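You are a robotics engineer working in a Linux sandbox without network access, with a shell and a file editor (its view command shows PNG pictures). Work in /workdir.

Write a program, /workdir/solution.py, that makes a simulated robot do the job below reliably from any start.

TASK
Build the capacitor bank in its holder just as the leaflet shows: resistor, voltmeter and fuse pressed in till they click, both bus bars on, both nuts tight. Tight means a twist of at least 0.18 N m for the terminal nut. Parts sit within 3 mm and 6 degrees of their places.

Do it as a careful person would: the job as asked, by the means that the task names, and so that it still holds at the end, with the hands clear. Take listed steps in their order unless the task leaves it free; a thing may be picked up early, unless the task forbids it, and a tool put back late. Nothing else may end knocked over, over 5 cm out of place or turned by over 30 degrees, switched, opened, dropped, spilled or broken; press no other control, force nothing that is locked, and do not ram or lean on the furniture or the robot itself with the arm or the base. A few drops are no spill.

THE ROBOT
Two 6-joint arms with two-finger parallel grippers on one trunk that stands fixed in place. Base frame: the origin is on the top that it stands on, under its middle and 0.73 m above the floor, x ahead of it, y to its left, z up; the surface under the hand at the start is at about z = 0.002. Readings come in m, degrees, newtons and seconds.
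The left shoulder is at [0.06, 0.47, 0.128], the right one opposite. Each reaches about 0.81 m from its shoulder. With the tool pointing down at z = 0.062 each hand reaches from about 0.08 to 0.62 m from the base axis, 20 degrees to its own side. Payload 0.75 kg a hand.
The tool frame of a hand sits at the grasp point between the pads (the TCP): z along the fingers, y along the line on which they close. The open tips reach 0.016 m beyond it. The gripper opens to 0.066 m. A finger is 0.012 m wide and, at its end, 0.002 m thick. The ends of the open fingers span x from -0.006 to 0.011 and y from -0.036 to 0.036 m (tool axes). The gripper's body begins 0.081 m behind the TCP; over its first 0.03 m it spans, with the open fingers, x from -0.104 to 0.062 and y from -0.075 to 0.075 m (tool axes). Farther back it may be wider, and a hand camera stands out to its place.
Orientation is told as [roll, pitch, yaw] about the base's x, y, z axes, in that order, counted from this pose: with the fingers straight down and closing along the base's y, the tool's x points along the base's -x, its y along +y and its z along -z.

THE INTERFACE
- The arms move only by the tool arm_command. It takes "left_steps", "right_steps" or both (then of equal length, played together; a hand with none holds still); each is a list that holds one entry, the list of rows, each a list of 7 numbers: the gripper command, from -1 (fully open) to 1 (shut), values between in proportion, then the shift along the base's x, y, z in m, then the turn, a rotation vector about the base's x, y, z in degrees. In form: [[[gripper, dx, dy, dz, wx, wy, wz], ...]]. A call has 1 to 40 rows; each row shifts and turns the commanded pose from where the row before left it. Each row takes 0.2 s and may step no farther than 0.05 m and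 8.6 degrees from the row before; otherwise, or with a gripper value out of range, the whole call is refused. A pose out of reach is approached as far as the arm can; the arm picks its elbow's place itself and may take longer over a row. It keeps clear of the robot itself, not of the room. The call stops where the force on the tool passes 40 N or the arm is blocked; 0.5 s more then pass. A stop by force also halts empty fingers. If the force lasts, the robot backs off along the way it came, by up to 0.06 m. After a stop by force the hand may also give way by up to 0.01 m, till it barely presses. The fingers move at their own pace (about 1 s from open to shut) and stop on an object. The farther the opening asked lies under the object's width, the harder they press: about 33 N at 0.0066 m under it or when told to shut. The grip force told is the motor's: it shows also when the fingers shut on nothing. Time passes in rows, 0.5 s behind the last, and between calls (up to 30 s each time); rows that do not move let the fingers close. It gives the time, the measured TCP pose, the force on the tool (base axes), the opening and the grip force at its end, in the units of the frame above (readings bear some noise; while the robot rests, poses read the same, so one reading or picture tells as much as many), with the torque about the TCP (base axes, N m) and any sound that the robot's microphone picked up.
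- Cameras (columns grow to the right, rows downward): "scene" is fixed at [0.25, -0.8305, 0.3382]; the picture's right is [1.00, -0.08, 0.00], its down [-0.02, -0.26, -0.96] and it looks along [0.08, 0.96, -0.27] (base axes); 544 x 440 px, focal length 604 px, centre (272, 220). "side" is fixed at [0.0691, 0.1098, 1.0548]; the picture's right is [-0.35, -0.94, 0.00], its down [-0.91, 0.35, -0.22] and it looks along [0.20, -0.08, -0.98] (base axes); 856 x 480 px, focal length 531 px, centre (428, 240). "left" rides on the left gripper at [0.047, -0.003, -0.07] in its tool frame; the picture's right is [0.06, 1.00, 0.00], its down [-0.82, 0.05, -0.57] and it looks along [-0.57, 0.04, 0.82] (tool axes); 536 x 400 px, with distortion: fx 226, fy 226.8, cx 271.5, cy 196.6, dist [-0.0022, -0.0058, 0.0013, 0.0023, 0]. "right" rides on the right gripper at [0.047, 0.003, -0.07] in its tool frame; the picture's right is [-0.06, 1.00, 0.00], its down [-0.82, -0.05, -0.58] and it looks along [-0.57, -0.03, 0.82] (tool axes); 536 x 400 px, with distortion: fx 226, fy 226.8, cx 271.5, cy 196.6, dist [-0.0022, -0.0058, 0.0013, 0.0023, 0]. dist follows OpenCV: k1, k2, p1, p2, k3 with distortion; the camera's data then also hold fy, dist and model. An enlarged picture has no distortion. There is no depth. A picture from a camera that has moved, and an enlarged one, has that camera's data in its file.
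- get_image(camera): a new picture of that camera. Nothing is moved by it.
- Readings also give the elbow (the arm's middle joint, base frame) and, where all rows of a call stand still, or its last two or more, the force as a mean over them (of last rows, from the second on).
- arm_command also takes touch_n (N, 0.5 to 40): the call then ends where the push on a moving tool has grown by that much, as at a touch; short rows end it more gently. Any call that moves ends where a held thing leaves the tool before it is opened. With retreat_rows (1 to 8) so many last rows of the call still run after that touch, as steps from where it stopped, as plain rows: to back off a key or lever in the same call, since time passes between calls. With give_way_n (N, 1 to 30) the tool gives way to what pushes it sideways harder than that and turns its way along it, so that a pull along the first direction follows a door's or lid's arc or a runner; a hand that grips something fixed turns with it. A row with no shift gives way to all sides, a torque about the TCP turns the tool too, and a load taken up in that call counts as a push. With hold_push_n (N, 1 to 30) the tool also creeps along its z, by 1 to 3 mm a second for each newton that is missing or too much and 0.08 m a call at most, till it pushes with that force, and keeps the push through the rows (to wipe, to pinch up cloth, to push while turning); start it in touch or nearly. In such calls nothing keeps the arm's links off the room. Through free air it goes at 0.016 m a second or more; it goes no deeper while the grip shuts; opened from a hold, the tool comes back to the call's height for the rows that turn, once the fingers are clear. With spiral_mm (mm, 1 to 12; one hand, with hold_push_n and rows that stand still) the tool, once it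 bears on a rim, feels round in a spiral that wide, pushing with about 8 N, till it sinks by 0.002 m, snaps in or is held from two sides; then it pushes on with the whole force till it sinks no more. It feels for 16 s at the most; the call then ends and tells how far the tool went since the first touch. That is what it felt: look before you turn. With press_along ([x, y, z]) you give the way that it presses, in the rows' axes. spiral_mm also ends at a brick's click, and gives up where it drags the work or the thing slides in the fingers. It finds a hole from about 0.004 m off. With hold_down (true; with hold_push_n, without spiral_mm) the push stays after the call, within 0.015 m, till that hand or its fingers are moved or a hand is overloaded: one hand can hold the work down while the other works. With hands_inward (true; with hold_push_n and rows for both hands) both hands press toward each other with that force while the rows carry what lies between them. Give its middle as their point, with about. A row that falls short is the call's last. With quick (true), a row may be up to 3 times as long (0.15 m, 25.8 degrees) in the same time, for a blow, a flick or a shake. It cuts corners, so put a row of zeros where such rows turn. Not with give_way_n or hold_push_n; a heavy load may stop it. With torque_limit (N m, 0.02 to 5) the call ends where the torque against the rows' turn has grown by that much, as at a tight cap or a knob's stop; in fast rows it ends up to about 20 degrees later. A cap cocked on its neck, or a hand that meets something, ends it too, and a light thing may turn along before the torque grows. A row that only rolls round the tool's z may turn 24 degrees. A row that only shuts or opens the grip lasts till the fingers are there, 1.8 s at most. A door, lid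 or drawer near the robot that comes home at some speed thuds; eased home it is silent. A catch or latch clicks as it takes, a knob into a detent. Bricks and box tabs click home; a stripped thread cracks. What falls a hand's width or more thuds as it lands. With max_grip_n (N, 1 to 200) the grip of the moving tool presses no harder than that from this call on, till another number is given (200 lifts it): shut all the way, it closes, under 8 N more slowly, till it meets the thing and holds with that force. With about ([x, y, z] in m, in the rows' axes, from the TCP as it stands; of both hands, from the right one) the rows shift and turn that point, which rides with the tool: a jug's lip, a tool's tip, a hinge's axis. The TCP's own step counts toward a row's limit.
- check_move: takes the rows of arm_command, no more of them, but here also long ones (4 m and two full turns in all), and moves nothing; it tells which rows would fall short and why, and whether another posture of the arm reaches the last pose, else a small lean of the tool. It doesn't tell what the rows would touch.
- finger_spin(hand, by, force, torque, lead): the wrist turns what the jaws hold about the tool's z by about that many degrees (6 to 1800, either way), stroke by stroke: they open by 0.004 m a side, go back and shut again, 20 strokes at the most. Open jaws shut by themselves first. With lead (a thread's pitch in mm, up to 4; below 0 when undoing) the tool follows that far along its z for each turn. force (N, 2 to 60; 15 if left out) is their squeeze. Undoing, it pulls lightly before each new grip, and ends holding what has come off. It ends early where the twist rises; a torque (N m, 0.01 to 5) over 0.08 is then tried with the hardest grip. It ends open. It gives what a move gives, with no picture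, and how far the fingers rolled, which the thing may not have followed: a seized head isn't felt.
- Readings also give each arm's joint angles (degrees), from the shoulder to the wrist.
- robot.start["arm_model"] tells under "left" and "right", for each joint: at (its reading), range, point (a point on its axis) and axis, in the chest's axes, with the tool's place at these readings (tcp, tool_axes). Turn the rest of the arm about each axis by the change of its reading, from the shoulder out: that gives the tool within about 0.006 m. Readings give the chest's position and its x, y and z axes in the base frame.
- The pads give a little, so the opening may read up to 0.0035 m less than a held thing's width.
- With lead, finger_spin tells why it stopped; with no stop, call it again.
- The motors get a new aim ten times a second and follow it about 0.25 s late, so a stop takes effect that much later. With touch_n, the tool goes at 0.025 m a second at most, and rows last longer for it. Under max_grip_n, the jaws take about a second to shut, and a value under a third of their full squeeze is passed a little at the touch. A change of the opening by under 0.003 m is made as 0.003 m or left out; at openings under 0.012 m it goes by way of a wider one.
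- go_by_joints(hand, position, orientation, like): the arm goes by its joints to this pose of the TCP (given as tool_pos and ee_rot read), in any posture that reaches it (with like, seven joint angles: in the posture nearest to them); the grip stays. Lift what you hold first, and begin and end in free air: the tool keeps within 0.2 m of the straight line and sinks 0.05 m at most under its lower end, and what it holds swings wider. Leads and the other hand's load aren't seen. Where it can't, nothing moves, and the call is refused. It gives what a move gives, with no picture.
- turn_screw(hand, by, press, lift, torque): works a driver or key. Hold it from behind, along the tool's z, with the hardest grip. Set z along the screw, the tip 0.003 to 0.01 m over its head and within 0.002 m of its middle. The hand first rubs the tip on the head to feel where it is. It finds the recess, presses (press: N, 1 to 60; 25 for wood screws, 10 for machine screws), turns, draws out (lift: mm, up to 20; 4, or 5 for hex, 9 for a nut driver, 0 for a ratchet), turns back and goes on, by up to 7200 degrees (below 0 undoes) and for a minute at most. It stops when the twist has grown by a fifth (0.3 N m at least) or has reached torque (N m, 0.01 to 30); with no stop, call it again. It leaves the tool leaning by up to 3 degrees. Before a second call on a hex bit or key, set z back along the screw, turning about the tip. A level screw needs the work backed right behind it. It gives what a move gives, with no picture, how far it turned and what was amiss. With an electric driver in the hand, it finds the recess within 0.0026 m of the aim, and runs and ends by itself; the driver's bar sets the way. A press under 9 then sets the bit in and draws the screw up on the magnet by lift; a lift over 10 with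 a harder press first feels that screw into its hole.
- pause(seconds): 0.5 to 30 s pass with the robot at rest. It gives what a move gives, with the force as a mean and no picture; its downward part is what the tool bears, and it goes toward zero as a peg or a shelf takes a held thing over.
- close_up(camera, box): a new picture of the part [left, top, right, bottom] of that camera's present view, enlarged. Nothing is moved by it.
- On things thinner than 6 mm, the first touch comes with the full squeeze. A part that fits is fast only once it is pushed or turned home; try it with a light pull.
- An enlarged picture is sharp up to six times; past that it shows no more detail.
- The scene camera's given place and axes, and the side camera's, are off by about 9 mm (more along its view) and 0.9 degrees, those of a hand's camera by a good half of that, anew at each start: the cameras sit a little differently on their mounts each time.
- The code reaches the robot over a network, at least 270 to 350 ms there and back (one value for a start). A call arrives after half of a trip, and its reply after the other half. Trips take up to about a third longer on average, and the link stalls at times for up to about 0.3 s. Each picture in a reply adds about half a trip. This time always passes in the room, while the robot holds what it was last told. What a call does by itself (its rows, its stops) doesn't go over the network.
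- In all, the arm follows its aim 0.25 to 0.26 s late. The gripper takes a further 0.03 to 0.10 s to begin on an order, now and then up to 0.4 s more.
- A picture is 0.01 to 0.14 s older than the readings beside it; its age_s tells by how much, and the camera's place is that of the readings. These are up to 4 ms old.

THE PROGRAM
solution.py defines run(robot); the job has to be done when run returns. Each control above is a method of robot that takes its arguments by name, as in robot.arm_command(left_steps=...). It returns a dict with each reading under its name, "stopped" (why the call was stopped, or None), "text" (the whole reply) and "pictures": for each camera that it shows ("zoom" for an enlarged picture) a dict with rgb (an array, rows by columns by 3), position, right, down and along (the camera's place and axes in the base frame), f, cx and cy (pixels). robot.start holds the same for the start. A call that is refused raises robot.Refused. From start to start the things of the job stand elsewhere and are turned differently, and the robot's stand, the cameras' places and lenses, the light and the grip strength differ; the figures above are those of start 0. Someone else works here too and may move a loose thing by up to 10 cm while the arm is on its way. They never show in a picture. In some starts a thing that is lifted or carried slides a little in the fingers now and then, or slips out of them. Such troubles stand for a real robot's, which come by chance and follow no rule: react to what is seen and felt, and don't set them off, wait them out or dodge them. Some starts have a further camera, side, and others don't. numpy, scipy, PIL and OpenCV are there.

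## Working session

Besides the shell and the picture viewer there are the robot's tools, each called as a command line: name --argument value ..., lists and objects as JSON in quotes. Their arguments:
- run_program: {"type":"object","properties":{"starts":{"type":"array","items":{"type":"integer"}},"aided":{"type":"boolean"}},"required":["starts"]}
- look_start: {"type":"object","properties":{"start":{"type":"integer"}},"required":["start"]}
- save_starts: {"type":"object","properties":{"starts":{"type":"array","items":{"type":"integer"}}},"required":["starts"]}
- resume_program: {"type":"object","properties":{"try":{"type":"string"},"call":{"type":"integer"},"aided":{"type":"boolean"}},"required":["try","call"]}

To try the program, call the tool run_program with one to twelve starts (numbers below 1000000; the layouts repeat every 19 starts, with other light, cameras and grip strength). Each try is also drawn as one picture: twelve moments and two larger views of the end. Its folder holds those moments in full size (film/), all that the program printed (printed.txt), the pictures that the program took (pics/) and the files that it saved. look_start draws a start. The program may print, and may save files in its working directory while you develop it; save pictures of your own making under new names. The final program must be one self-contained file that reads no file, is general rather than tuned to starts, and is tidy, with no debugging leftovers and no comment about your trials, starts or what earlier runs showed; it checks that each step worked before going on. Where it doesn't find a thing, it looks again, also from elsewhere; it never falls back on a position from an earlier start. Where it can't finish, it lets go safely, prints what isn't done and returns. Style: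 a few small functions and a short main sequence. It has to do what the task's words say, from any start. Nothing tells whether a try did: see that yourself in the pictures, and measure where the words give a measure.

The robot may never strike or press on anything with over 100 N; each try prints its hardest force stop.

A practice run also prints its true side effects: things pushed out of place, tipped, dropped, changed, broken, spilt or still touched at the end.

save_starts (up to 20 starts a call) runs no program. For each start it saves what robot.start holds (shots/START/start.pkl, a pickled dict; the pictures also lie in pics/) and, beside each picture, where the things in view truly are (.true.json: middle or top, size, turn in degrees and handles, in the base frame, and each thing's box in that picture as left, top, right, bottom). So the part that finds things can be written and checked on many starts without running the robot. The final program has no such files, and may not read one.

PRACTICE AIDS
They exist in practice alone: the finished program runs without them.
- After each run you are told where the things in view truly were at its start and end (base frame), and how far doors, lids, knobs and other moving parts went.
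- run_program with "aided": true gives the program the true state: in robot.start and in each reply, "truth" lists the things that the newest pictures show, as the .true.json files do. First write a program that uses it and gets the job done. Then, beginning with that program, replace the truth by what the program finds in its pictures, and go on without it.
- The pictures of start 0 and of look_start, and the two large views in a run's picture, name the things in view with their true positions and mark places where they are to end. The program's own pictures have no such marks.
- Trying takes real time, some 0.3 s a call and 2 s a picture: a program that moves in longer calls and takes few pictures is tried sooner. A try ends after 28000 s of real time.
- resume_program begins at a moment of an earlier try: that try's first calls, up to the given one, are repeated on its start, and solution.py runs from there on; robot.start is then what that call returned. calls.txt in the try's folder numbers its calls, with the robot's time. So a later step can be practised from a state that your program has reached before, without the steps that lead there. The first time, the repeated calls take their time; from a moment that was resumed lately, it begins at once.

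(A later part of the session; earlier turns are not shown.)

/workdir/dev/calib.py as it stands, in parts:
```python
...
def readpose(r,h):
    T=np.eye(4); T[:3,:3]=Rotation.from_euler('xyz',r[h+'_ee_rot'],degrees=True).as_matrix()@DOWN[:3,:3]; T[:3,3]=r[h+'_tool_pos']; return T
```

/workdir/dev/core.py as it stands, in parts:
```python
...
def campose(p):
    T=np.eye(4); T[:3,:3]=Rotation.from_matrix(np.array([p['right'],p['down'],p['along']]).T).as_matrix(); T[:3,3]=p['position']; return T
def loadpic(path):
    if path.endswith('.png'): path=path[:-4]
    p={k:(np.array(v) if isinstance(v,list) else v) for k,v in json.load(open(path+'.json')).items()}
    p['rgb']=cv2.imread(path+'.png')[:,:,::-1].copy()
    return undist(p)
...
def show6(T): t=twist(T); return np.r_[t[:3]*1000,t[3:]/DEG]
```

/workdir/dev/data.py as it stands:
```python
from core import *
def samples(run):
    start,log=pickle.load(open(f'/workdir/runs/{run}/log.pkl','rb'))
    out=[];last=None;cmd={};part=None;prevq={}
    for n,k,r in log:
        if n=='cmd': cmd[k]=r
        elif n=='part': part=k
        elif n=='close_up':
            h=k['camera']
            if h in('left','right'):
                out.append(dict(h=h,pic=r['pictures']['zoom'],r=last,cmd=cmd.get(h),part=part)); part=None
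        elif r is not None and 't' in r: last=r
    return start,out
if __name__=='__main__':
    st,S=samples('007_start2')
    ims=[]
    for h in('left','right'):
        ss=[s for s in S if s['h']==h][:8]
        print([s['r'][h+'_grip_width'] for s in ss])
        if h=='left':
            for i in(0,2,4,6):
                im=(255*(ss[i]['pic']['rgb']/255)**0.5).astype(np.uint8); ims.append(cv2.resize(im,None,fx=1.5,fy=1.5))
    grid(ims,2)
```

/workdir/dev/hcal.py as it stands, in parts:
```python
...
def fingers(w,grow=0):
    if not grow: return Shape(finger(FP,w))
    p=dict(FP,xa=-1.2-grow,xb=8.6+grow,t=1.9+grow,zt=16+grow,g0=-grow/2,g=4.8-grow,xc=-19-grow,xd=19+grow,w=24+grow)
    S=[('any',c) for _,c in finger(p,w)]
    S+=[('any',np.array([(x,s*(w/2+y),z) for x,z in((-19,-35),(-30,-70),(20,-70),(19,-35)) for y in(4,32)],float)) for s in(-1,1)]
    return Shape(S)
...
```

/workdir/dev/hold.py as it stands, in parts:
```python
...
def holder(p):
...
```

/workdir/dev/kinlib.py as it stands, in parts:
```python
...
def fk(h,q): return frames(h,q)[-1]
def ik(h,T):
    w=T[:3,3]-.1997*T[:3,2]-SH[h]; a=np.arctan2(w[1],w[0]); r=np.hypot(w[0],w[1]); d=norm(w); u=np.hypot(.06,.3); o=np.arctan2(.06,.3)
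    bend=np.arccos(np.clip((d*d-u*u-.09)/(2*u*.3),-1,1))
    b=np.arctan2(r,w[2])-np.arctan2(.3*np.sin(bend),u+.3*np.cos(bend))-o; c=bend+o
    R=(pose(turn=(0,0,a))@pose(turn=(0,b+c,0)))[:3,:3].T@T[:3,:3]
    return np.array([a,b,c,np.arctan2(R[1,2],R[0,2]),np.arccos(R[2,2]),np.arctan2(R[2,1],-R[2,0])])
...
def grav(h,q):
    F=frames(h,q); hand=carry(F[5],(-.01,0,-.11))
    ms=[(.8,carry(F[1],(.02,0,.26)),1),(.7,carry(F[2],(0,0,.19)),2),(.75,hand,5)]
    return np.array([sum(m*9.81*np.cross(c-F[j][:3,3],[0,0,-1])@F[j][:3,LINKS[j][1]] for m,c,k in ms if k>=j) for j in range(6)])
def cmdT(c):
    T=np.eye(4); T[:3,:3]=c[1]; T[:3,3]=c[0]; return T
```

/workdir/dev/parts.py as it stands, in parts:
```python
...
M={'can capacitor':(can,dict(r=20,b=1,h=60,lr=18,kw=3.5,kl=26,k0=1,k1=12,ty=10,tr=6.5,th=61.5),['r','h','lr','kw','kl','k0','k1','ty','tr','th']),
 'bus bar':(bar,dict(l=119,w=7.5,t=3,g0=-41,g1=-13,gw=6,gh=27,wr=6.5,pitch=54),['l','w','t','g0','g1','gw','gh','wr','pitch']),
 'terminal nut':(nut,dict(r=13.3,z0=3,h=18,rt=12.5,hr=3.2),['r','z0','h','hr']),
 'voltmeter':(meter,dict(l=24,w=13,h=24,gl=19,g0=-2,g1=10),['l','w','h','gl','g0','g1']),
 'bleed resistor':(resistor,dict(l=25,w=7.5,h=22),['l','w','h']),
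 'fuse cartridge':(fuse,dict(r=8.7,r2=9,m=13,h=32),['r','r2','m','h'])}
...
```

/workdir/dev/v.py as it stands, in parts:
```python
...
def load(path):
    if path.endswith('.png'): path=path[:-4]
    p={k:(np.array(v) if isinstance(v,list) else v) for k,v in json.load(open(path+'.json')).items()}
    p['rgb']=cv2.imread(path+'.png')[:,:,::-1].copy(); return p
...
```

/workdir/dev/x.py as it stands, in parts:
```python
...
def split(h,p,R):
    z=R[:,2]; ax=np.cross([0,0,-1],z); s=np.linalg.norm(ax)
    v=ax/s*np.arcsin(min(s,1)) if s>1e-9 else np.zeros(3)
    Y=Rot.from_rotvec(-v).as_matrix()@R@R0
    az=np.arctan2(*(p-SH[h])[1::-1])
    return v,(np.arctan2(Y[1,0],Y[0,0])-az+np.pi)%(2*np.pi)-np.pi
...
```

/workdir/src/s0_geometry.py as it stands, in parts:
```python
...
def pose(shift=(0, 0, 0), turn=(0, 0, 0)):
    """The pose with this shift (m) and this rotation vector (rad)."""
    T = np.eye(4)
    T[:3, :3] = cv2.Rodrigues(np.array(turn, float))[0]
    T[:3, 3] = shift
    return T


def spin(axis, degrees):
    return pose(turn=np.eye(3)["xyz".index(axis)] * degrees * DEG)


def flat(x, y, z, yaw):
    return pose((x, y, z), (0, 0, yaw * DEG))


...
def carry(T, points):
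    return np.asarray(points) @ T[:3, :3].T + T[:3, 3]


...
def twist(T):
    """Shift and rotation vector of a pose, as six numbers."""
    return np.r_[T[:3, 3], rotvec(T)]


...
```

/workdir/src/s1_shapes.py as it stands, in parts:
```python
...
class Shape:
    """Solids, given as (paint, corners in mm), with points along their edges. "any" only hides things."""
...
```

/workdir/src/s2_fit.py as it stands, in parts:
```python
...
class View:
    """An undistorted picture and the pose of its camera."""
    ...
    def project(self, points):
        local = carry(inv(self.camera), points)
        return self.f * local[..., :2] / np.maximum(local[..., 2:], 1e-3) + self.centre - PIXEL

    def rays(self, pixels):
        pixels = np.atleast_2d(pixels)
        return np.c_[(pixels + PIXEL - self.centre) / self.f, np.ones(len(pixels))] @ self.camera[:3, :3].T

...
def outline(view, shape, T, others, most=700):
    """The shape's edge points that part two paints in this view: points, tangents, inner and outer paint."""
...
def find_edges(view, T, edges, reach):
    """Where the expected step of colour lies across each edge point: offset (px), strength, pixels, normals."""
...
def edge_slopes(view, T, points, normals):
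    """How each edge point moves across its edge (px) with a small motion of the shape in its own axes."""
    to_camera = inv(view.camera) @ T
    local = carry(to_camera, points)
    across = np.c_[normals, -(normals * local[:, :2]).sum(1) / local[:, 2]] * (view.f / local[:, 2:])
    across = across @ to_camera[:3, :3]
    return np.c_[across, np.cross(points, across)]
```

View /workdir/pics/a.png

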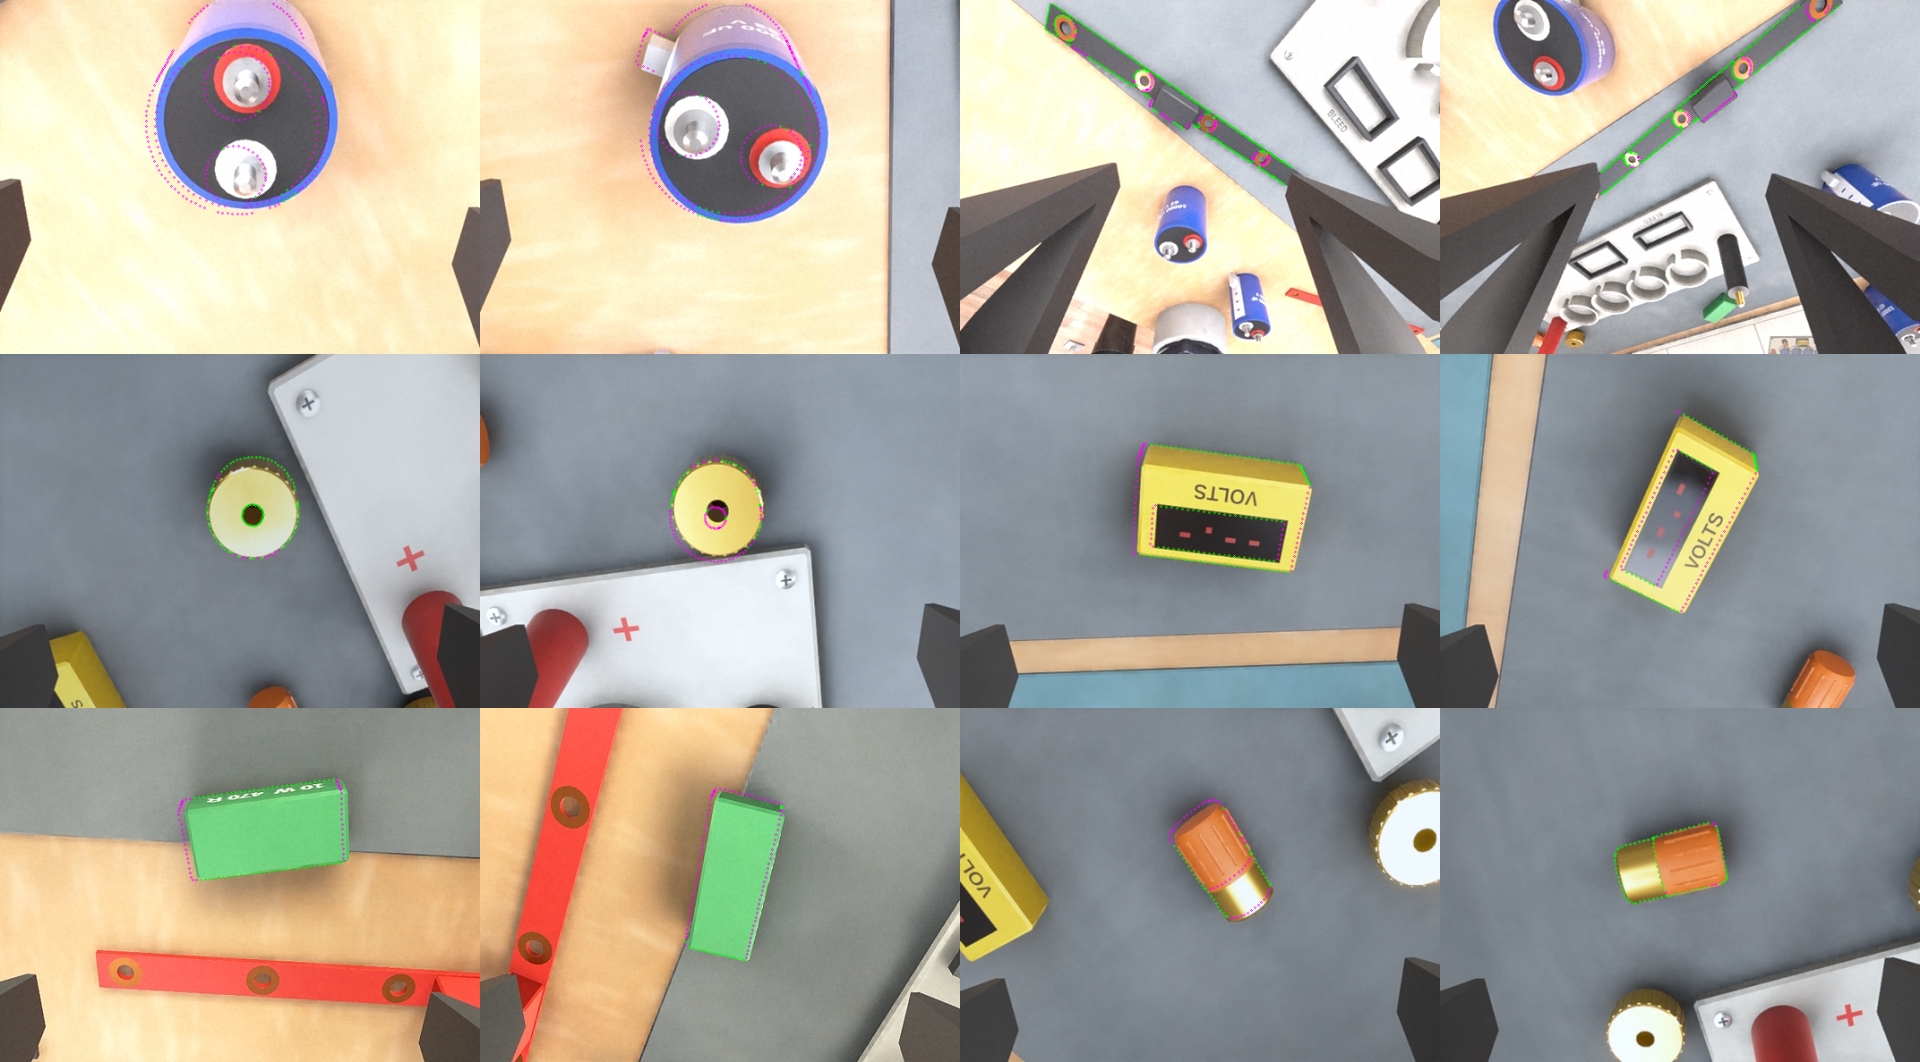

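```bash
cd /workdir/dev; cat > p3.py <<'E'
from parts import *
from kinlib import *
A0=[s for s in pickle.load(open('hcal.pkl','rb')) if s['part'] is not None]
A=pickle.load(open('parts.pkl','rb')); F=fingers(66,1); PP=pickle.load(open('PP.pkl','rb'))
obs=[]
for i,(s,s0) in enumerate(zip(A,A0)):
    t=s['part']; name=[n for n in M if n in t['name']][0]
    args=(t['name'].split()[0],) if name=='bus bar' else ()
    sh=Shape(M[name][0](dict(PP[name],**{k:v for k,v in M[name][1].items() if k in('h','t','gh','th','z0')}),*args),1); v=View(s['pic'],s['cam']); c=t['centre']; C=[]
    for yaw in(0,90,180,270) if name!='terminal nut' and name!='bleed resistor' else (0,):
        if t['tilt']>80: T=flat(*c,t['yaw']+yaw)@spin('x',90)@pose((0,0,-t['size'][2]/2))
        else: T=flat(c[0],c[1],t['foot_top_z'][0],t['yaw']+yaw)
        T0=T
        for reach in(.008,.003): T,s_,I=fit([v],sh,T,[.005]*3+[.03]*3,reach,[(F,s['T'])],prior=T0)
        C.append((s_,yaw,T,T0,I))
    s_,yaw,T,T0,I=max(C,key=lambda c:c[0])
    obs.append(dict(run=s['run'],h=s['h'],k=i//3,name=name,q=ik(s['h'],readpose(s0['r'],s['h'])),qc=ik(s['h'],cmdT(s0['cmd'])),mount=s0['mount'],seen=inv(v.camera)@T,I=I,T0=T0,T=T,share=s_,truth=c))
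    if i%3==2:
        o=obs[-3:]; print(s['run'][4:],s['h'],name[:8],c[:2],*[(x['T'][:3,3]-x['T0'][:3,3])*1000 for x in o],np.array([x['share'] for x in o]))
pickle.dump(obs,open('pobs.pkl','wb'))
E
python3 p3.py
```

```text
start2 left can capa [0.157, 0.135] [ 4.42 -2.32 -2.74] [ 6.34 -0.94 -2.33] [ 5.21  0.45 -2.54] [0.74 0.86 0.7 ]
start2 left can capa [0.559, 0.282] [ 2.76  1.57 -3.17] [ 2.26  2.84 -3.05] [ 0.96  0.73 -3.47] [0.75 0.69 0.68]
start2 left can capa [0.355, 0.266] [ 7.32  0.43 -2.25] [ 6.26  1.84 -2.56] [ 4.72  1.48 -2.56] [0.74 0.66 0.91]
start2 left bus bar [0.231, 0.166] [ 4.47 -0.63 -2.19] [2.37 1.11 2.42] [ 1.76 -0.25 -0.68] [0.94 0.9  0.88]
start2 right bus bar [0.174, -0.162] [ 2.84 -0.19 -0.13] [0.93 0.27 0.44] [ 1.15 -1.32 -1.21] [0.95 0.93 0.88]
start2 right terminal [0.317, -0.163] [3.3  0.4  2.63] [ 1.71 -0.62  3.02] [ 2.74 -1.27  0.81] [0.87 0.85 0.88]
start2 right terminal [0.428, -0.141] [ 3.88 -0.86 -0.29] [2.71 0.87 3.36] [ 2.16 -0.92  1.52] [0.92 0.76 0.78]
start2 right voltmete [0.353, -0.259] [ 3.74 -1.31 -0.65] [ 2.94  0.67 -1.07] [ 1.85 -0.48 -1.58] [0.81 0.78 0.91]
start2 right fuse car [0.402, -0.194] [ 3.3   0.42 -1.5 ] [ 1.98  0.86 -2.51] [ 2.11 -0.88 -1.51] [0.9 0.9 0.8]
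start8 left can capa [0.456, 0.079] [ 0.61 -2.94 -1.63] [ 1.4  -1.65 -1.69] [-0.24 -0.92 -1.78] [0.9  0.87 0.98]
start8 left can capa [0.237, 0.186] [-4.22  0.67 -2.77] [-2.78  1.75 -2.51] [-4.5   2.72 -2.39] [0.85 0.91 0.86]
start8 left can capa [0.414, 0.263] [-5.03 -2.11 -1.34] [-4.66 -0.11 -1.5 ] [-5.88 -0.29 -1.41] [0.86 0.91 0.92]
start8 left can capa [0.469, 0.189] [-0.59  3.73 -1.25] [ 0.29  5.18 -1.6 ] [-1.29  5.52 -1.34] [0.84 0.76 0.86]
start8 left bus bar [0.128, 0.243] [-1.73 -2.23 -4.14] [-1.09  0.1  -3.71] [-2.8  -0.18 -3.81] [0.94 1.   0.97]
start8 left bleed re [0.215, 0.03] [ 0.35 -1.68 -4.65] [ 1.14 -0.06 -4.62] [-0.11  0.23 -3.92] [0.98 0.95 0.94]
start8 right terminal [0.216, -0.083] [ 1.45  0.45 -1.29] [ 0.23  0.4  -0.37] [ 0.69 -0.27 -1.54] [0.99 0.84 0.87]
start8 right terminal [0.381, -0.268] [ 1.6  -0.63 -2.85] [0.2  0.55 1.02] [-0.29  0.89 -0.03] [0.57 0.75 0.65]
start8 right fuse car [0.401, -0.158] [-0.03  0.3  -2.52] [-0.39  0.52 -2.71] [-0.47 -0.55 -2.68] [0.85 0.88 0.88]
start11 left can capa [0.333, 0.255] [ 5.03 -2.97 -2.59] [ 7.19 -5.32 -2.09] [-1.39  0.58 -1.08] [0.8  0.8  0.06]
start11 left can capa [0.443, 0.181] [-1.33 -6.7  -2.93] [-1.3  -1.63  0.04] [ 2.16 -5.97 -2.6 ] [0.74 0.06 0.76]
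start11 left can capa [0.367, 0.169] [ 3.83 -4.74 -2.81] [ 4.78 -7.09 -2.44] [ 0.68 -1.42  0.31] [0.75 0.91 0.05]
start11 left bus bar [0.256, 0.064] [-0.21 -2.18 -1.82] [ 1.21 -4.79 -1.72] [ 2.65 -2.43 -2.23] [0.95 0.98 0.9 ]
start11 right bus bar [0.155, -0.083] [2.78 0.63 1.3 ] [ 3.53 -0.52 -0.49] [ 2.32 -2.71 -1.14] [0.78 0.8  0.91]
start11 right terminal [0.179, -0.271] [ 0.05 -4.1   0.43] [ 1.11 -4.17  1.72] [ 0.19 -2.93 -0.07] [0.93 0.96 0.9 ]
start11 right voltmete [0.371, -0.252] [-0.83 -5.16 -3.71] [ 0.1  -5.91 -2.86] [ 0.43 -4.66 -2.23] [0.83 0.81 0.74]
start11 right bleed re [0.489, -0.29] [-1.4  -6.12 -5.1 ] [-1.13 -7.18 -4.42] [-0.16 -6.72 -4.65] [0.99 0.91 0.98]
start11 right fuse car [0.247, -0.16] [ 0.3  -3.69 -1.25] [ 0.83 -4.85 -0.88] [ 1.51 -3.63 -1.61] [0.8  0.66 0.87]
```

```bash
cd /workdir/dev; cat > p4.py <<'E'
from kinlib import *
from scipy.optimize import least_squares
import sys
S=[s for s in pickle.load(open('kin.pkl','rb')) if s['share']>.7]
O=[o for o in pickle.load(open('pobs.pkl','rb')) if o['share']>.6]
for s in S: s['q']=ik(s['h'],s['tool']); s['qc']=ik(s['h'],cmdT(s['cmd']))
for s in S+O: s['g']=grav(s['h'],s['q'])
W=np.r_[[1000]*3,[1/DEG*2]*3]/.4
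def tool(s,y,mode):
    dq=y[:6].copy(); q=s['q']; e=y[12:]
    if 'g' in mode: dq+=e[:6]*s['g']*.2
    if 'b' in mode: dq+=e[6:12]*np.tanh((s['qc']-q-np.array([0,-1,-.5,0,.07,0])*DEG)/DEG*4)*.2
    if 's' in mode: dq+=e[12:18]*(q-np.array([0,.3,1.8,0,1.3,0]))
    if 'h' in mode: dq+=e[12:18]*np.sin(q)+e[18:24]*np.cos(q)
    return fk(s['h'],q+dq)@pose(y[6:9],y[9:12])
for mode in sys.argv[1:]:
  print('MODE',mode)
  for run in('007_start2','007_start8','007_start11'):
    R=[s for s in S if s['run']==run]; P=[o for o in O if o['run']==run]; ks=sorted({o['k'] for o in P}); N=12+(24 if mode!='-' else 0)
    def res(x,raw=False):
        H=flat(x[0],x[1],.007,x[2]/DEG); o=[]; Y={'left':x[3:3+N],'right':x[3+N:]}
        for s in R: o.append(twist(inv(tool(s,Y[s['h']],mode))@H@s['cam_in_H']@inv(s['mount'])))
        e=[]
        for p in P:
            p['w']=(tool(p,Y[p['h']],mode)@p['mount']@p['seen'])
            c=carry(p['w'],(0,0,.06 if 'can' in p['name'] else .016)); eye=(tool(p,Y[p['h']],mode)@p['mount'])[:3,3]
            z=carry(p['T0'],(0,0,.06 if 'can' in p['name'] else .016))[2]
            if 'bar' in p['name']: c=p['w'][:3,3]; z=p['T0'][2,3]
            d=(c-eye)*(z-eye[2])/(c[2]-eye[2]); e.append((eye+d)[:2]-(carry(p['T0'],(0,0,.06 if 'can' in p['name'] else .016))[:2]))
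        e=np.array(e); K=np.array([p['k'] for p in P]); ab=e.copy()
        for k in ks: e[K==k]-=e[K==k].mean(0)
        if raw: return np.array(o),e,ab
        return np.r_[(np.array(o)*W).ravel(),e.ravel()*1000/.25,x[3:]*np.tile(np.r_[[15]*6,[300]*3,[100]*3,[30]*(N-12)],2)]
    x=np.zeros(3+2*N); x[:3]=.37,R[0]['H0'][1,3],-np.pi/2
    r=least_squares(res,x,loss='soft_l1',max_nfev=25); x=r.x
    o,e,ab=res(x,True); print(run,'cost %.0f'%r.cost,x[:2]*1000,'holder rms',o.std(0)*np.r_[[1000]*3,[1/DEG]*3],'part rms',e.std(0)*1000,'abs',ab.mean(0)*1000,ab.std(0)*1000)
    for k in(0,1):
        y=x[3+N*k:][:N]; print('   ',y[:6]/DEG,y[6:9]*1000,y[9:12]/DEG,*[ (y[12+i:18+i]/DEG) for i in range(0,N-12,6) if abs(y[12+i:18+i]).max()>1e-5])
E
time python3 p4.py - g b h
```

```text
MODE -
007_start2 cost 178 [374.47  10.36] holder rms [0.41 0.29 0.34 0.1  0.13 0.06] part rms [0.64 0.64] abs [ 3.18 -0.12] [1.72 1.04]
    [-0.58  0.2   0.13  1.21 -1.59 -1.06] [-0.3   1.01  1.34] [ 0.06  0.08 -0.02]
    [ 0.79  0.52 -0.55 -2.2  -0.35 -2.54] [-0.69  0.43  1.53] [ 0.04  0.06 -0.05]
007_start8 cost 152 [371.91  61.81] holder rms [0.33 0.42 0.37 0.11 0.1  0.1 ] part rms [0.35 0.37] abs [-1.51  0.62] [2.18 1.87]
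    [ 1.56 -0.32  0.44 -3.22  0.76  2.08] [ 2.93  3.14 -7.06] [0.33 0.01 0.04]
    [-0.16 -0.4   1.13  1.02 -1.55 -4.25] [-1.23  0.18  1.35] [ 0.15 -0.32 -0.06]
007_start11 cost 162 [373.6  -45.59] holder rms [0.36 0.25 0.37 0.11 0.13 0.07] part rms [0.54 0.73] abs [ 1.44 -4.19] [2.24 1.8 ]
    [-0.66  0.32 -0.16  0.01 -1.41 -2.36] [-1.17 -0.82  1.65] [ 0.09  0.02 -0.14]
    [ 0.34  0.4   0.29 -2.63  0.16 -4.2 ] [-0.26 -0.35  0.75] [ 0.1  -0.4  -0.62]
MODE g
007_start2 cost 169 [375.04  11.08] holder rms [0.37 0.32 0.3  0.1  0.12 0.05] part rms [0.64 0.64] abs [3.73 0.47] [1.66 1.14]
    [-0.49  0.13 -0.19  1.22 -1.57 -1.02] [-0.33  1.01  1.55] [ 0.06  0.07 -0.02] [-0.    0.01  0.53  0.62  0.12 -0.  ]
    [ 0.77  1.24 -0.6  -2.22 -0.24 -2.61] [-0.78  0.38  1.16] [ 0.02  0.05 -0.05] [ 0.   -0.32 -0.41 -0.19  0.77 -0.02]
007_start8 cost 148 [372.31  61.32] holder rms [0.29 0.41 0.35 0.12 0.11 0.09] part rms [0.37 0.38] abs [-1.18  0.11] [2.02 1.88]
    [ 1.57  0.    0.02 -3.22  0.82  2.08] [ 2.93  3.17 -7.13] [ 0.34 -0.01  0.1 ] [ 0.   -0.13  0.3   0.88  0.19 -0.01]
    [-0.22 -0.37  1.68  1.03 -1.53 -3.96] [-1.27  0.18  1.59] [ 0.16 -0.34 -0.36] [-0.   -0.05 -0.73  0.98  1.04  0.01]
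007_start11 cost 213 [372.9  -46.15] holder rms [0.51 0.35 0.35 0.17 0.15 0.1 ] part rms [0.53 0.74] abs [ 0.94 -4.54] [2.7  1.59]
    [-0.66  0.21 -0.3   0.01 -1.19 -1.01] [-1.07 -0.87  2.54] [ 0.1   0.02 -0.98] [ 0.    0.11 -0.19  0.01  0.05 -0.  ]
    [ 0.41  0.19  0.23 -2.58  0.31 -2.24] [-0.31 -0.21  1.83] [ 0.1  -0.43 -2.21] [ 0.    0.03  0.2  -0.   -0.02  0.  ]
MODE b
007_start2 cost 170 [374.56  10.19] holder rms [0.39 0.3  0.36 0.1  0.13 0.06] part rms [0.56 0.61] abs [ 3.32 -0.3 ] [1.61 1.05]
    [-0.57  0.24  0.17  1.22 -1.63 -1.1 ] [-0.31  0.94  0.84] [ 0.06  0.07 -0.02] [ 0.21 -0.01  0.13  0.47 -0.19  0.09]
    [ 0.77  0.51 -0.55 -2.21 -0.33 -2.6 ] [-0.67  0.4   1.66] [ 0.03  0.06 -0.05] [ 0.11  0.04  0.14 -0.13  0.01  0.07]
007_start8 cost 142 [371.94  61.67] holder rms [0.33 0.43 0.36 0.12 0.1  0.09] part rms [0.36 0.27] abs [-1.5   0.44] [2.19 1.88]
    [ 1.56 -0.29  0.49 -3.22  0.69  2.12] [ 2.84  3.11 -7.31] [ 0.35 -0.01  0.04] [ 0.02 -0.09 -0.25  0.55 -0.16  0.43]
    [-0.17 -0.42  1.14  1.02 -1.55 -4.25] [-1.24  0.17  1.28] [ 0.15 -0.32 -0.06] [-0.01  0.01 -0.26  0.   -0.17 -0.3 ]
007_start11 cost 158 [373.81 -45.54] holder rms [0.37 0.26 0.39 0.11 0.13 0.07] part rms [0.51 0.69] abs [ 1.67 -4.1 ] [2.27 1.85]
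    [-0.64  0.34 -0.21  0.01 -1.4  -2.41] [-1.13 -0.74  1.67] [ 0.07  0.03 -0.05] [ 0.02  0.06  0.2   0.18 -0.1  -0.14]
    [ 0.3   0.44  0.26 -2.64  0.15 -5.19] [-0.25 -0.36  0.61] [ 0.12 -0.4   0.36] [ 0.17  0.01 -0.08  0.17 -0.05  0.01]
MODE h
007_start2 cost 149 [375.71  11.3 ] holder rms [0.29 0.3  0.33 0.12 0.12 0.05] part rms [0.5  0.53] abs [ 4.56 -0.05] [2.62 2.08]
    [ 0.84  0.3  -1.82 -0.14 -2.91 -0.96] [-0.18  0.9   1.1 ] [ 0.09  0.11 -0.02] [ 0.84 -0.1   1.86 -0.17  1.29  0.01] [-0.96 -0.05  0.79  1.37  0.16  0.03]
    [ 2.11  0.28 -0.1  -2.58 -0.56 -2.66] [-0.82  0.39  0.3 ] [ 0.02  0.05 -0.05] [-1.36 -0.02 -0.73  0.03  0.21  0.02] [-0.48  0.7  -0.41  0.36 -0.1  -0.01]
007_start8 cost 137 [370.87  60.77] holder rms [0.28 0.35 0.36 0.11 0.11 0.1 ] part rms [0.35 0.38] abs [-2.05 -0.5 ] [1.86 1.95]
    [ 2.53 -0.51  0.09 -2.13  1.56  2.01] [ 2.99  3.16 -6.9 ] [0.33 0.02 0.04] [ 0.89 -0.15  0.23 -0.16 -0.8   0.01] [-0.7   0.3   0.28 -1.11  0.08  0.04]
    [-0.76 -1.58  1.62  0.37 -1.   -4.13] [-1.25  0.2   2.53] [ 0.16 -0.31 -0.06] [ 0.77  0.19 -0.24 -0.22 -0.62 -0.04] [ 0.02  0.81  0.34  0.68  0.3  -0.01]
007_start11 cost 155 [374.42 -44.7 ] holder rms [0.34 0.26 0.34 0.12 0.13 0.06] part rms [0.53 0.74] abs [ 2.42 -3.02] [2.23 1.86]
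    [ 0.5   0.85 -0.63  0.36 -1.   -2.41] [-1.13 -0.78  1.98] [ 0.08  0.03 -0.05] [ 0.96 -0.32  0.46  0.11 -0.41  0.01] [-0.43 -0.53  0.31 -0.36  0.2   0.05]
    [ 0.37  1.04 -0.55 -1.78 -0.48 -4.84] [-0.19 -0.37 -0.15] [ 0.1  -0.4  -0.07] [-0.12 -0.26  0.58  0.2   0.65  0.01] [ 0.08 -0.27  0.06 -0.87 -0.11 -0.01]
real	3m37.613s
user	3m53.662s
sys	0m0.222s
```

```bash
cd /workdir/dev; cat > p5.py <<'E'
from calib import *
from data import samples
def shift(a,b):
    # where does zoom b sit relative to prediction from a (in mrad)
    va,vb=View(a,campose(a)),View(b,campose(b))
    u=np.stack(np.meshgrid(np.arange(vb.size[0]),np.arange(vb.size[1])),-1).reshape(-1,2)
    px=va.project(vb.camera[:3,3]+vb.rays(u)*1e3).reshape(vb.size[1],vb.size[0],2).astype(np.float32)
    k=b['f']/a['f']
    A=cv2.remap(cv2.cvtColor(a['rgb'],cv2.COLOR_RGB2GRAY),px,None,cv2.INTER_CUBIC).astype(np.float32); B=cv2.GaussianBlur(cv2.cvtColor(b['rgb'],cv2.COLOR_RGB2GRAY).astype(np.float32),(0,0),.6*k)
    W=np.eye(2,3,dtype=np.float32); cc,W=cv2.findTransformECC(A,B,W,cv2.MOTION_AFFINE,(3,60,1e-6),None,5)
    c=np.r_[vb.size/2,1]; return cc,(W@c-c[:2])/b['f']*1000,np.diag(W)[:2]*1000-1000
for run in('007_start2','007_start8','007_start11'):
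    st,S=samples(run)
    for h in('left','right'):
        ss=[s for s in S if s['h']==h]
        for a,b in zip(ss[:8],ss[1:8]):
            if a['r'] is b['r']:
                if a['pic']['f']>b['pic']['f']: a,b=b,a
                print(run,h,[a['pic'][k] for k in('f','cx','cy')],[b['pic'][k] for k in('f','cx','cy')],*shift(a['pic'],b['pic']))
s=[s for s in S if s['part'] is not None][0]; print({k:v for k,v in s['pic'].items() if k!='rgb'}, show6(inv(readpose(s['r'],s['h']))@campose(s['pic'])),show6(inv(readpose(S[12]['r'],'left'))@campose(S[12]['pic'])),S[12]['pic']['f'])
D='/workdir/runs/005_start4/pics/'
for a,b in(('029_right','030_zoom'),('032_right','033_zoom'),('035_right','036_zoom'),('039_right','040_zoom'),('044_right','045_zoom'),('022_right','023_zoom')):
    B=loadpic(D+b); print(B['f'],B['cx'],B['cy'],*shift(loadpic(D+a),B))
E
python3 p5.py
```

```text
007_start2 left [213.9, 272.4, 195.5] [557.9, 279.1, 264.0] 0.9932734487420553 [ 0.21 -0.98] [-0.22 -2.99]
007_start2 left [213.9, 272.4, 195.5] [557.9, 279.1, 264.0] 0.9954824482948765 [-0.06 -0.99] [-1.1  -1.64]
007_start2 left [213.9, 272.4, 195.5] [557.9, 279.1, 264.0] 0.9950601768485948 [-0.1  -0.66] [-1.51 -1.31]
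007_start2 left [213.9, 272.4, 195.5] [557.9, 279.1, 264.0] 0.9866024339271672 [-0.32 -0.51] [-1.8  -0.81]
007_start2 right [213.9, 272.4, 195.5] [557.9, 279.1, 264.0] 0.9944878342070809 [-0.05 -0.88] [0.1  0.03]
007_start2 right [213.9, 272.4, 195.5] [557.9, 279.1, 264.0] 0.994103910308877 [-0.23 -0.75] [-0.54 -0.2 ]
007_start2 right [213.9, 272.4, 195.5] [557.9, 279.1, 264.0] 0.9946446838595467 [-0.13 -0.7 ] [-0.64  1.07]
007_start2 right [213.9, 272.4, 195.5] [557.9, 279.1, 264.0] 0.9921004615840212 [-0.07 -0.29] [-0.14  2.31]
007_start8 left [213.9, 272.4, 195.5] [557.9, 279.1, 264.0] 0.9908047519627093 [ 0.19 -0.81] [0.69 0.45]
007_start8 left [213.9, 272.4, 195.5] [557.9, 279.1, 264.0] 0.9924778704898547 [ 0.15 -1.04] [-0.6   0.27]
007_start8 left [213.9, 272.4, 195.5] [557.9, 279.1, 264.0] 0.9891237004298655 [ 0.1  -0.85] [-0.36  1.83]
007_start8 left [213.9, 272.4, 195.5] [557.9, 279.1, 264.0] 0.9849051144904676 [-0.01 -0.87] [-0.43  0.84]
007_start8 right [213.9, 272.4, 195.5] [557.9, 279.1, 264.0] 0.9913544878012092 [ 0.18 -0.73] [-0.71  2.27]
007_start8 right [213.9, 272.4, 195.5] [557.9, 279.1, 264.0] 0.9929037455399562 [-0.12 -0.77] [-1.17  0.86]
007_start8 right [213.9, 272.4, 195.5] [557.9, 279.1, 264.0] 0.9879388595307967 [-0.11 -0.07] [-1.05  2.12]
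007_start8 right [213.9, 272.4, 195.5] [557.9, 279.1, 264.0] 0.9859522514570983 [-0.09  0.01] [-1.51  2.31]
007_start11 left [213.9, 272.4, 195.5] [557.9, 279.1, 264.0] 0.995529625704 [-0.14 -0.85] [-0.   -4.17]
007_start11 left [213.9, 272.4, 195.5] [557.9, 279.1, 264.0] 0.9953615010838086 [-0.18 -1.01] [-1.36 -4.56]
007_start11 left [213.9, 272.4, 195.5] [557.9, 279.1, 264.0] 0.9949618288557363 [-0.12 -0.62] [-0.92 -2.17]
007_start11 left [213.9, 272.4, 195.5] [557.9, 279.1, 264.0] 0.9931744489556146 [-0.01 -0.3 ] [-0.53 -1.11]
007_start11 right [213.9, 272.4, 195.5] [557.9, 279.1, 264.0] 0.9955106162311692 [ 0.02 -0.63] [-0.69  1.25]
007_start11 right [213.9, 272.4, 195.5] [557.9, 279.1, 264.0] 0.9923479428492313 [-0.07 -0.65] [-0.18  0.63]
007_start11 right [213.9, 272.4, 195.5] [557.9, 279.1, 264.0] 0.9936381905545598 [-0.17 -0.84] [-0.74  0.75]
007_start11 right [213.9, 272.4, 195.5] [557.9, 279.1, 264.0] 0.9900344658857303 [-0.02 -0.41] [-0.13  2.13]
{'position': array([0.37, 0.27, 0.19]), 'right': array([ 0.49, -0.87, -0.02]), 'down': array([-0.7 , -0.41,  0.58]), 'along': array([-0.52, -0.27, -0.81]), 'f': 670.9, 'cx': 281.0, 'cy': 338.1, 'age_s': 0.037} [ 47.49  -1.83 -69.18 -28.14 -26.38  83.54] [ 47.47  -4.15 -69.19 -28.16 -26.42  83.54] 285.5
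443.1 262.7 347.8 0.9954498212003012 [-0.26  0.18] [-0.6   0.56]
442.9 262.7 351.7 0.993408219890996 [-0.44 -0.5 ] [-1.21  1.44]
445.2 260.4 276.8 0.9932641954976683 [-0.3  -0.65] [-0.77  0.53]
441.4 336.6 346.0 0.9932563264798037 [-0.05  0.2 ] [-0.55 -0.05]
440.3 296.8 388.8 0.893506130669715 [-0.19  0.83] [-1.23 -2.73]
890.7 464.8 401.9 0.9850481883299835 [11.02 -2.42] [13.73 -3.89]
```

```bash
cd /workdir/dev; cat > p6.py <<'E'
from hcal import *
P=pickle.load(open('P.pkl','rb')); H=Shape(holder(P),2); F=fingers(66,1)
S=[s for s in pickle.load(open('kin.pkl','rb')) if s['share']>.7]
A={(s['run'],s['h'],s['r']['t']):s for s in pickle.load(open('hcal.pkl','rb')) if s['part'] is None}
print(S[0].keys())
for run in('007_start2','007_start8','007_start11'):
  for h in('left','right'):
    Is=[];gs=[];m=[]
    for s in S:
        if s['run']!=run or s['h']!=h: continue
        pic=s.get('pic') or A[run,h,s['r']['t']]['pic']
        v=View(pic,s['cam_in_H']); T=np.eye(4); oth=[(F,s['cam_in_H']@inv(s['mount']))]
        e=outline(v,H,T,oth); off,st,px,nr=find_edges(v,T,e,3)
        u=(px-v.centre)/v.f; un=(u*nr).sum(1)
        J=np.c_[edge_slopes(v,T,e[0],nr),v.f*np.c_[un,nr,un*(u*u).sum(1),u[:,1]*nr[:,1]]]
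        w=st/(1+(off/1)**2)**2/.5
        I=J.T@(w[:,None]*J); g=J.T@(w*off); K=np.linalg.solve(I[:6,:6]+np.eye(6),I[:6,6:]).T
        Is.append(I[6:,6:]-K@I[:6,6:]); gs.append(g[6:]-K@g[:6]); m.append(np.median(abs(off[st>.5])))
    I=sum(Is); g=sum(gs)
    print(run,h,len(Is),'f,cx,cy (1e-3)',np.linalg.solve(I[:3,:3],g[:3])*1000,'all',np.linalg.solve(I,g)*1000,'sd',np.sqrt(np.diag(np.linalg.inv(I)))*1000,np.median(m).round(2))
E
time python3 p6.py
```

```text
dict_keys(['run', 'h', 'tool', 'cam_in_H', 'share', 'I', 'cmd', 'r', 'mount', 'H0'])
007_start2 left 38 f,cx,cy (1e-3) [2.33 0.25 3.71] all [ 2.93  0.18  4.6   0.09 -0.49] sd [0.8  0.33 0.99 0.32 0.37] 0.16
007_start2 right 38 f,cx,cy (1e-3) [-0.13  0.84  2.34] all [-0.83  0.83  1.04 -0.04  0.83] sd [0.92 0.34 0.91 0.38 0.36] 0.17
007_start8 left 38 f,cx,cy (1e-3) [0.66 0.01 2.92] all [0.6  0.05 2.13 0.55 0.3 ] sd [0.62 0.34 0.76 0.39 0.29] 0.15
007_start8 right 38 f,cx,cy (1e-3) [1.15 0.15 3.94] all [ 0.7   0.29  4.52 -1.47  0.19] sd [0.71 0.4  0.83 0.47 0.3 ] 0.16
007_start11 left 38 f,cx,cy (1e-3) [0.68 0.09 2.6 ] all [-1.46  0.07 -0.34 -0.19  1.44] sd [0.95 0.31 1.07 0.33 0.39] 0.14
007_start11 right 38 f,cx,cy (1e-3) [-1.61  0.09  1.13] all [-2.92  0.16 -1.66 -0.03  1.67] sd [0.77 0.33 0.79 0.34 0.33] 0.17
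real	0m4.082s
user	0m4.363s
sys	0m0.240s
```

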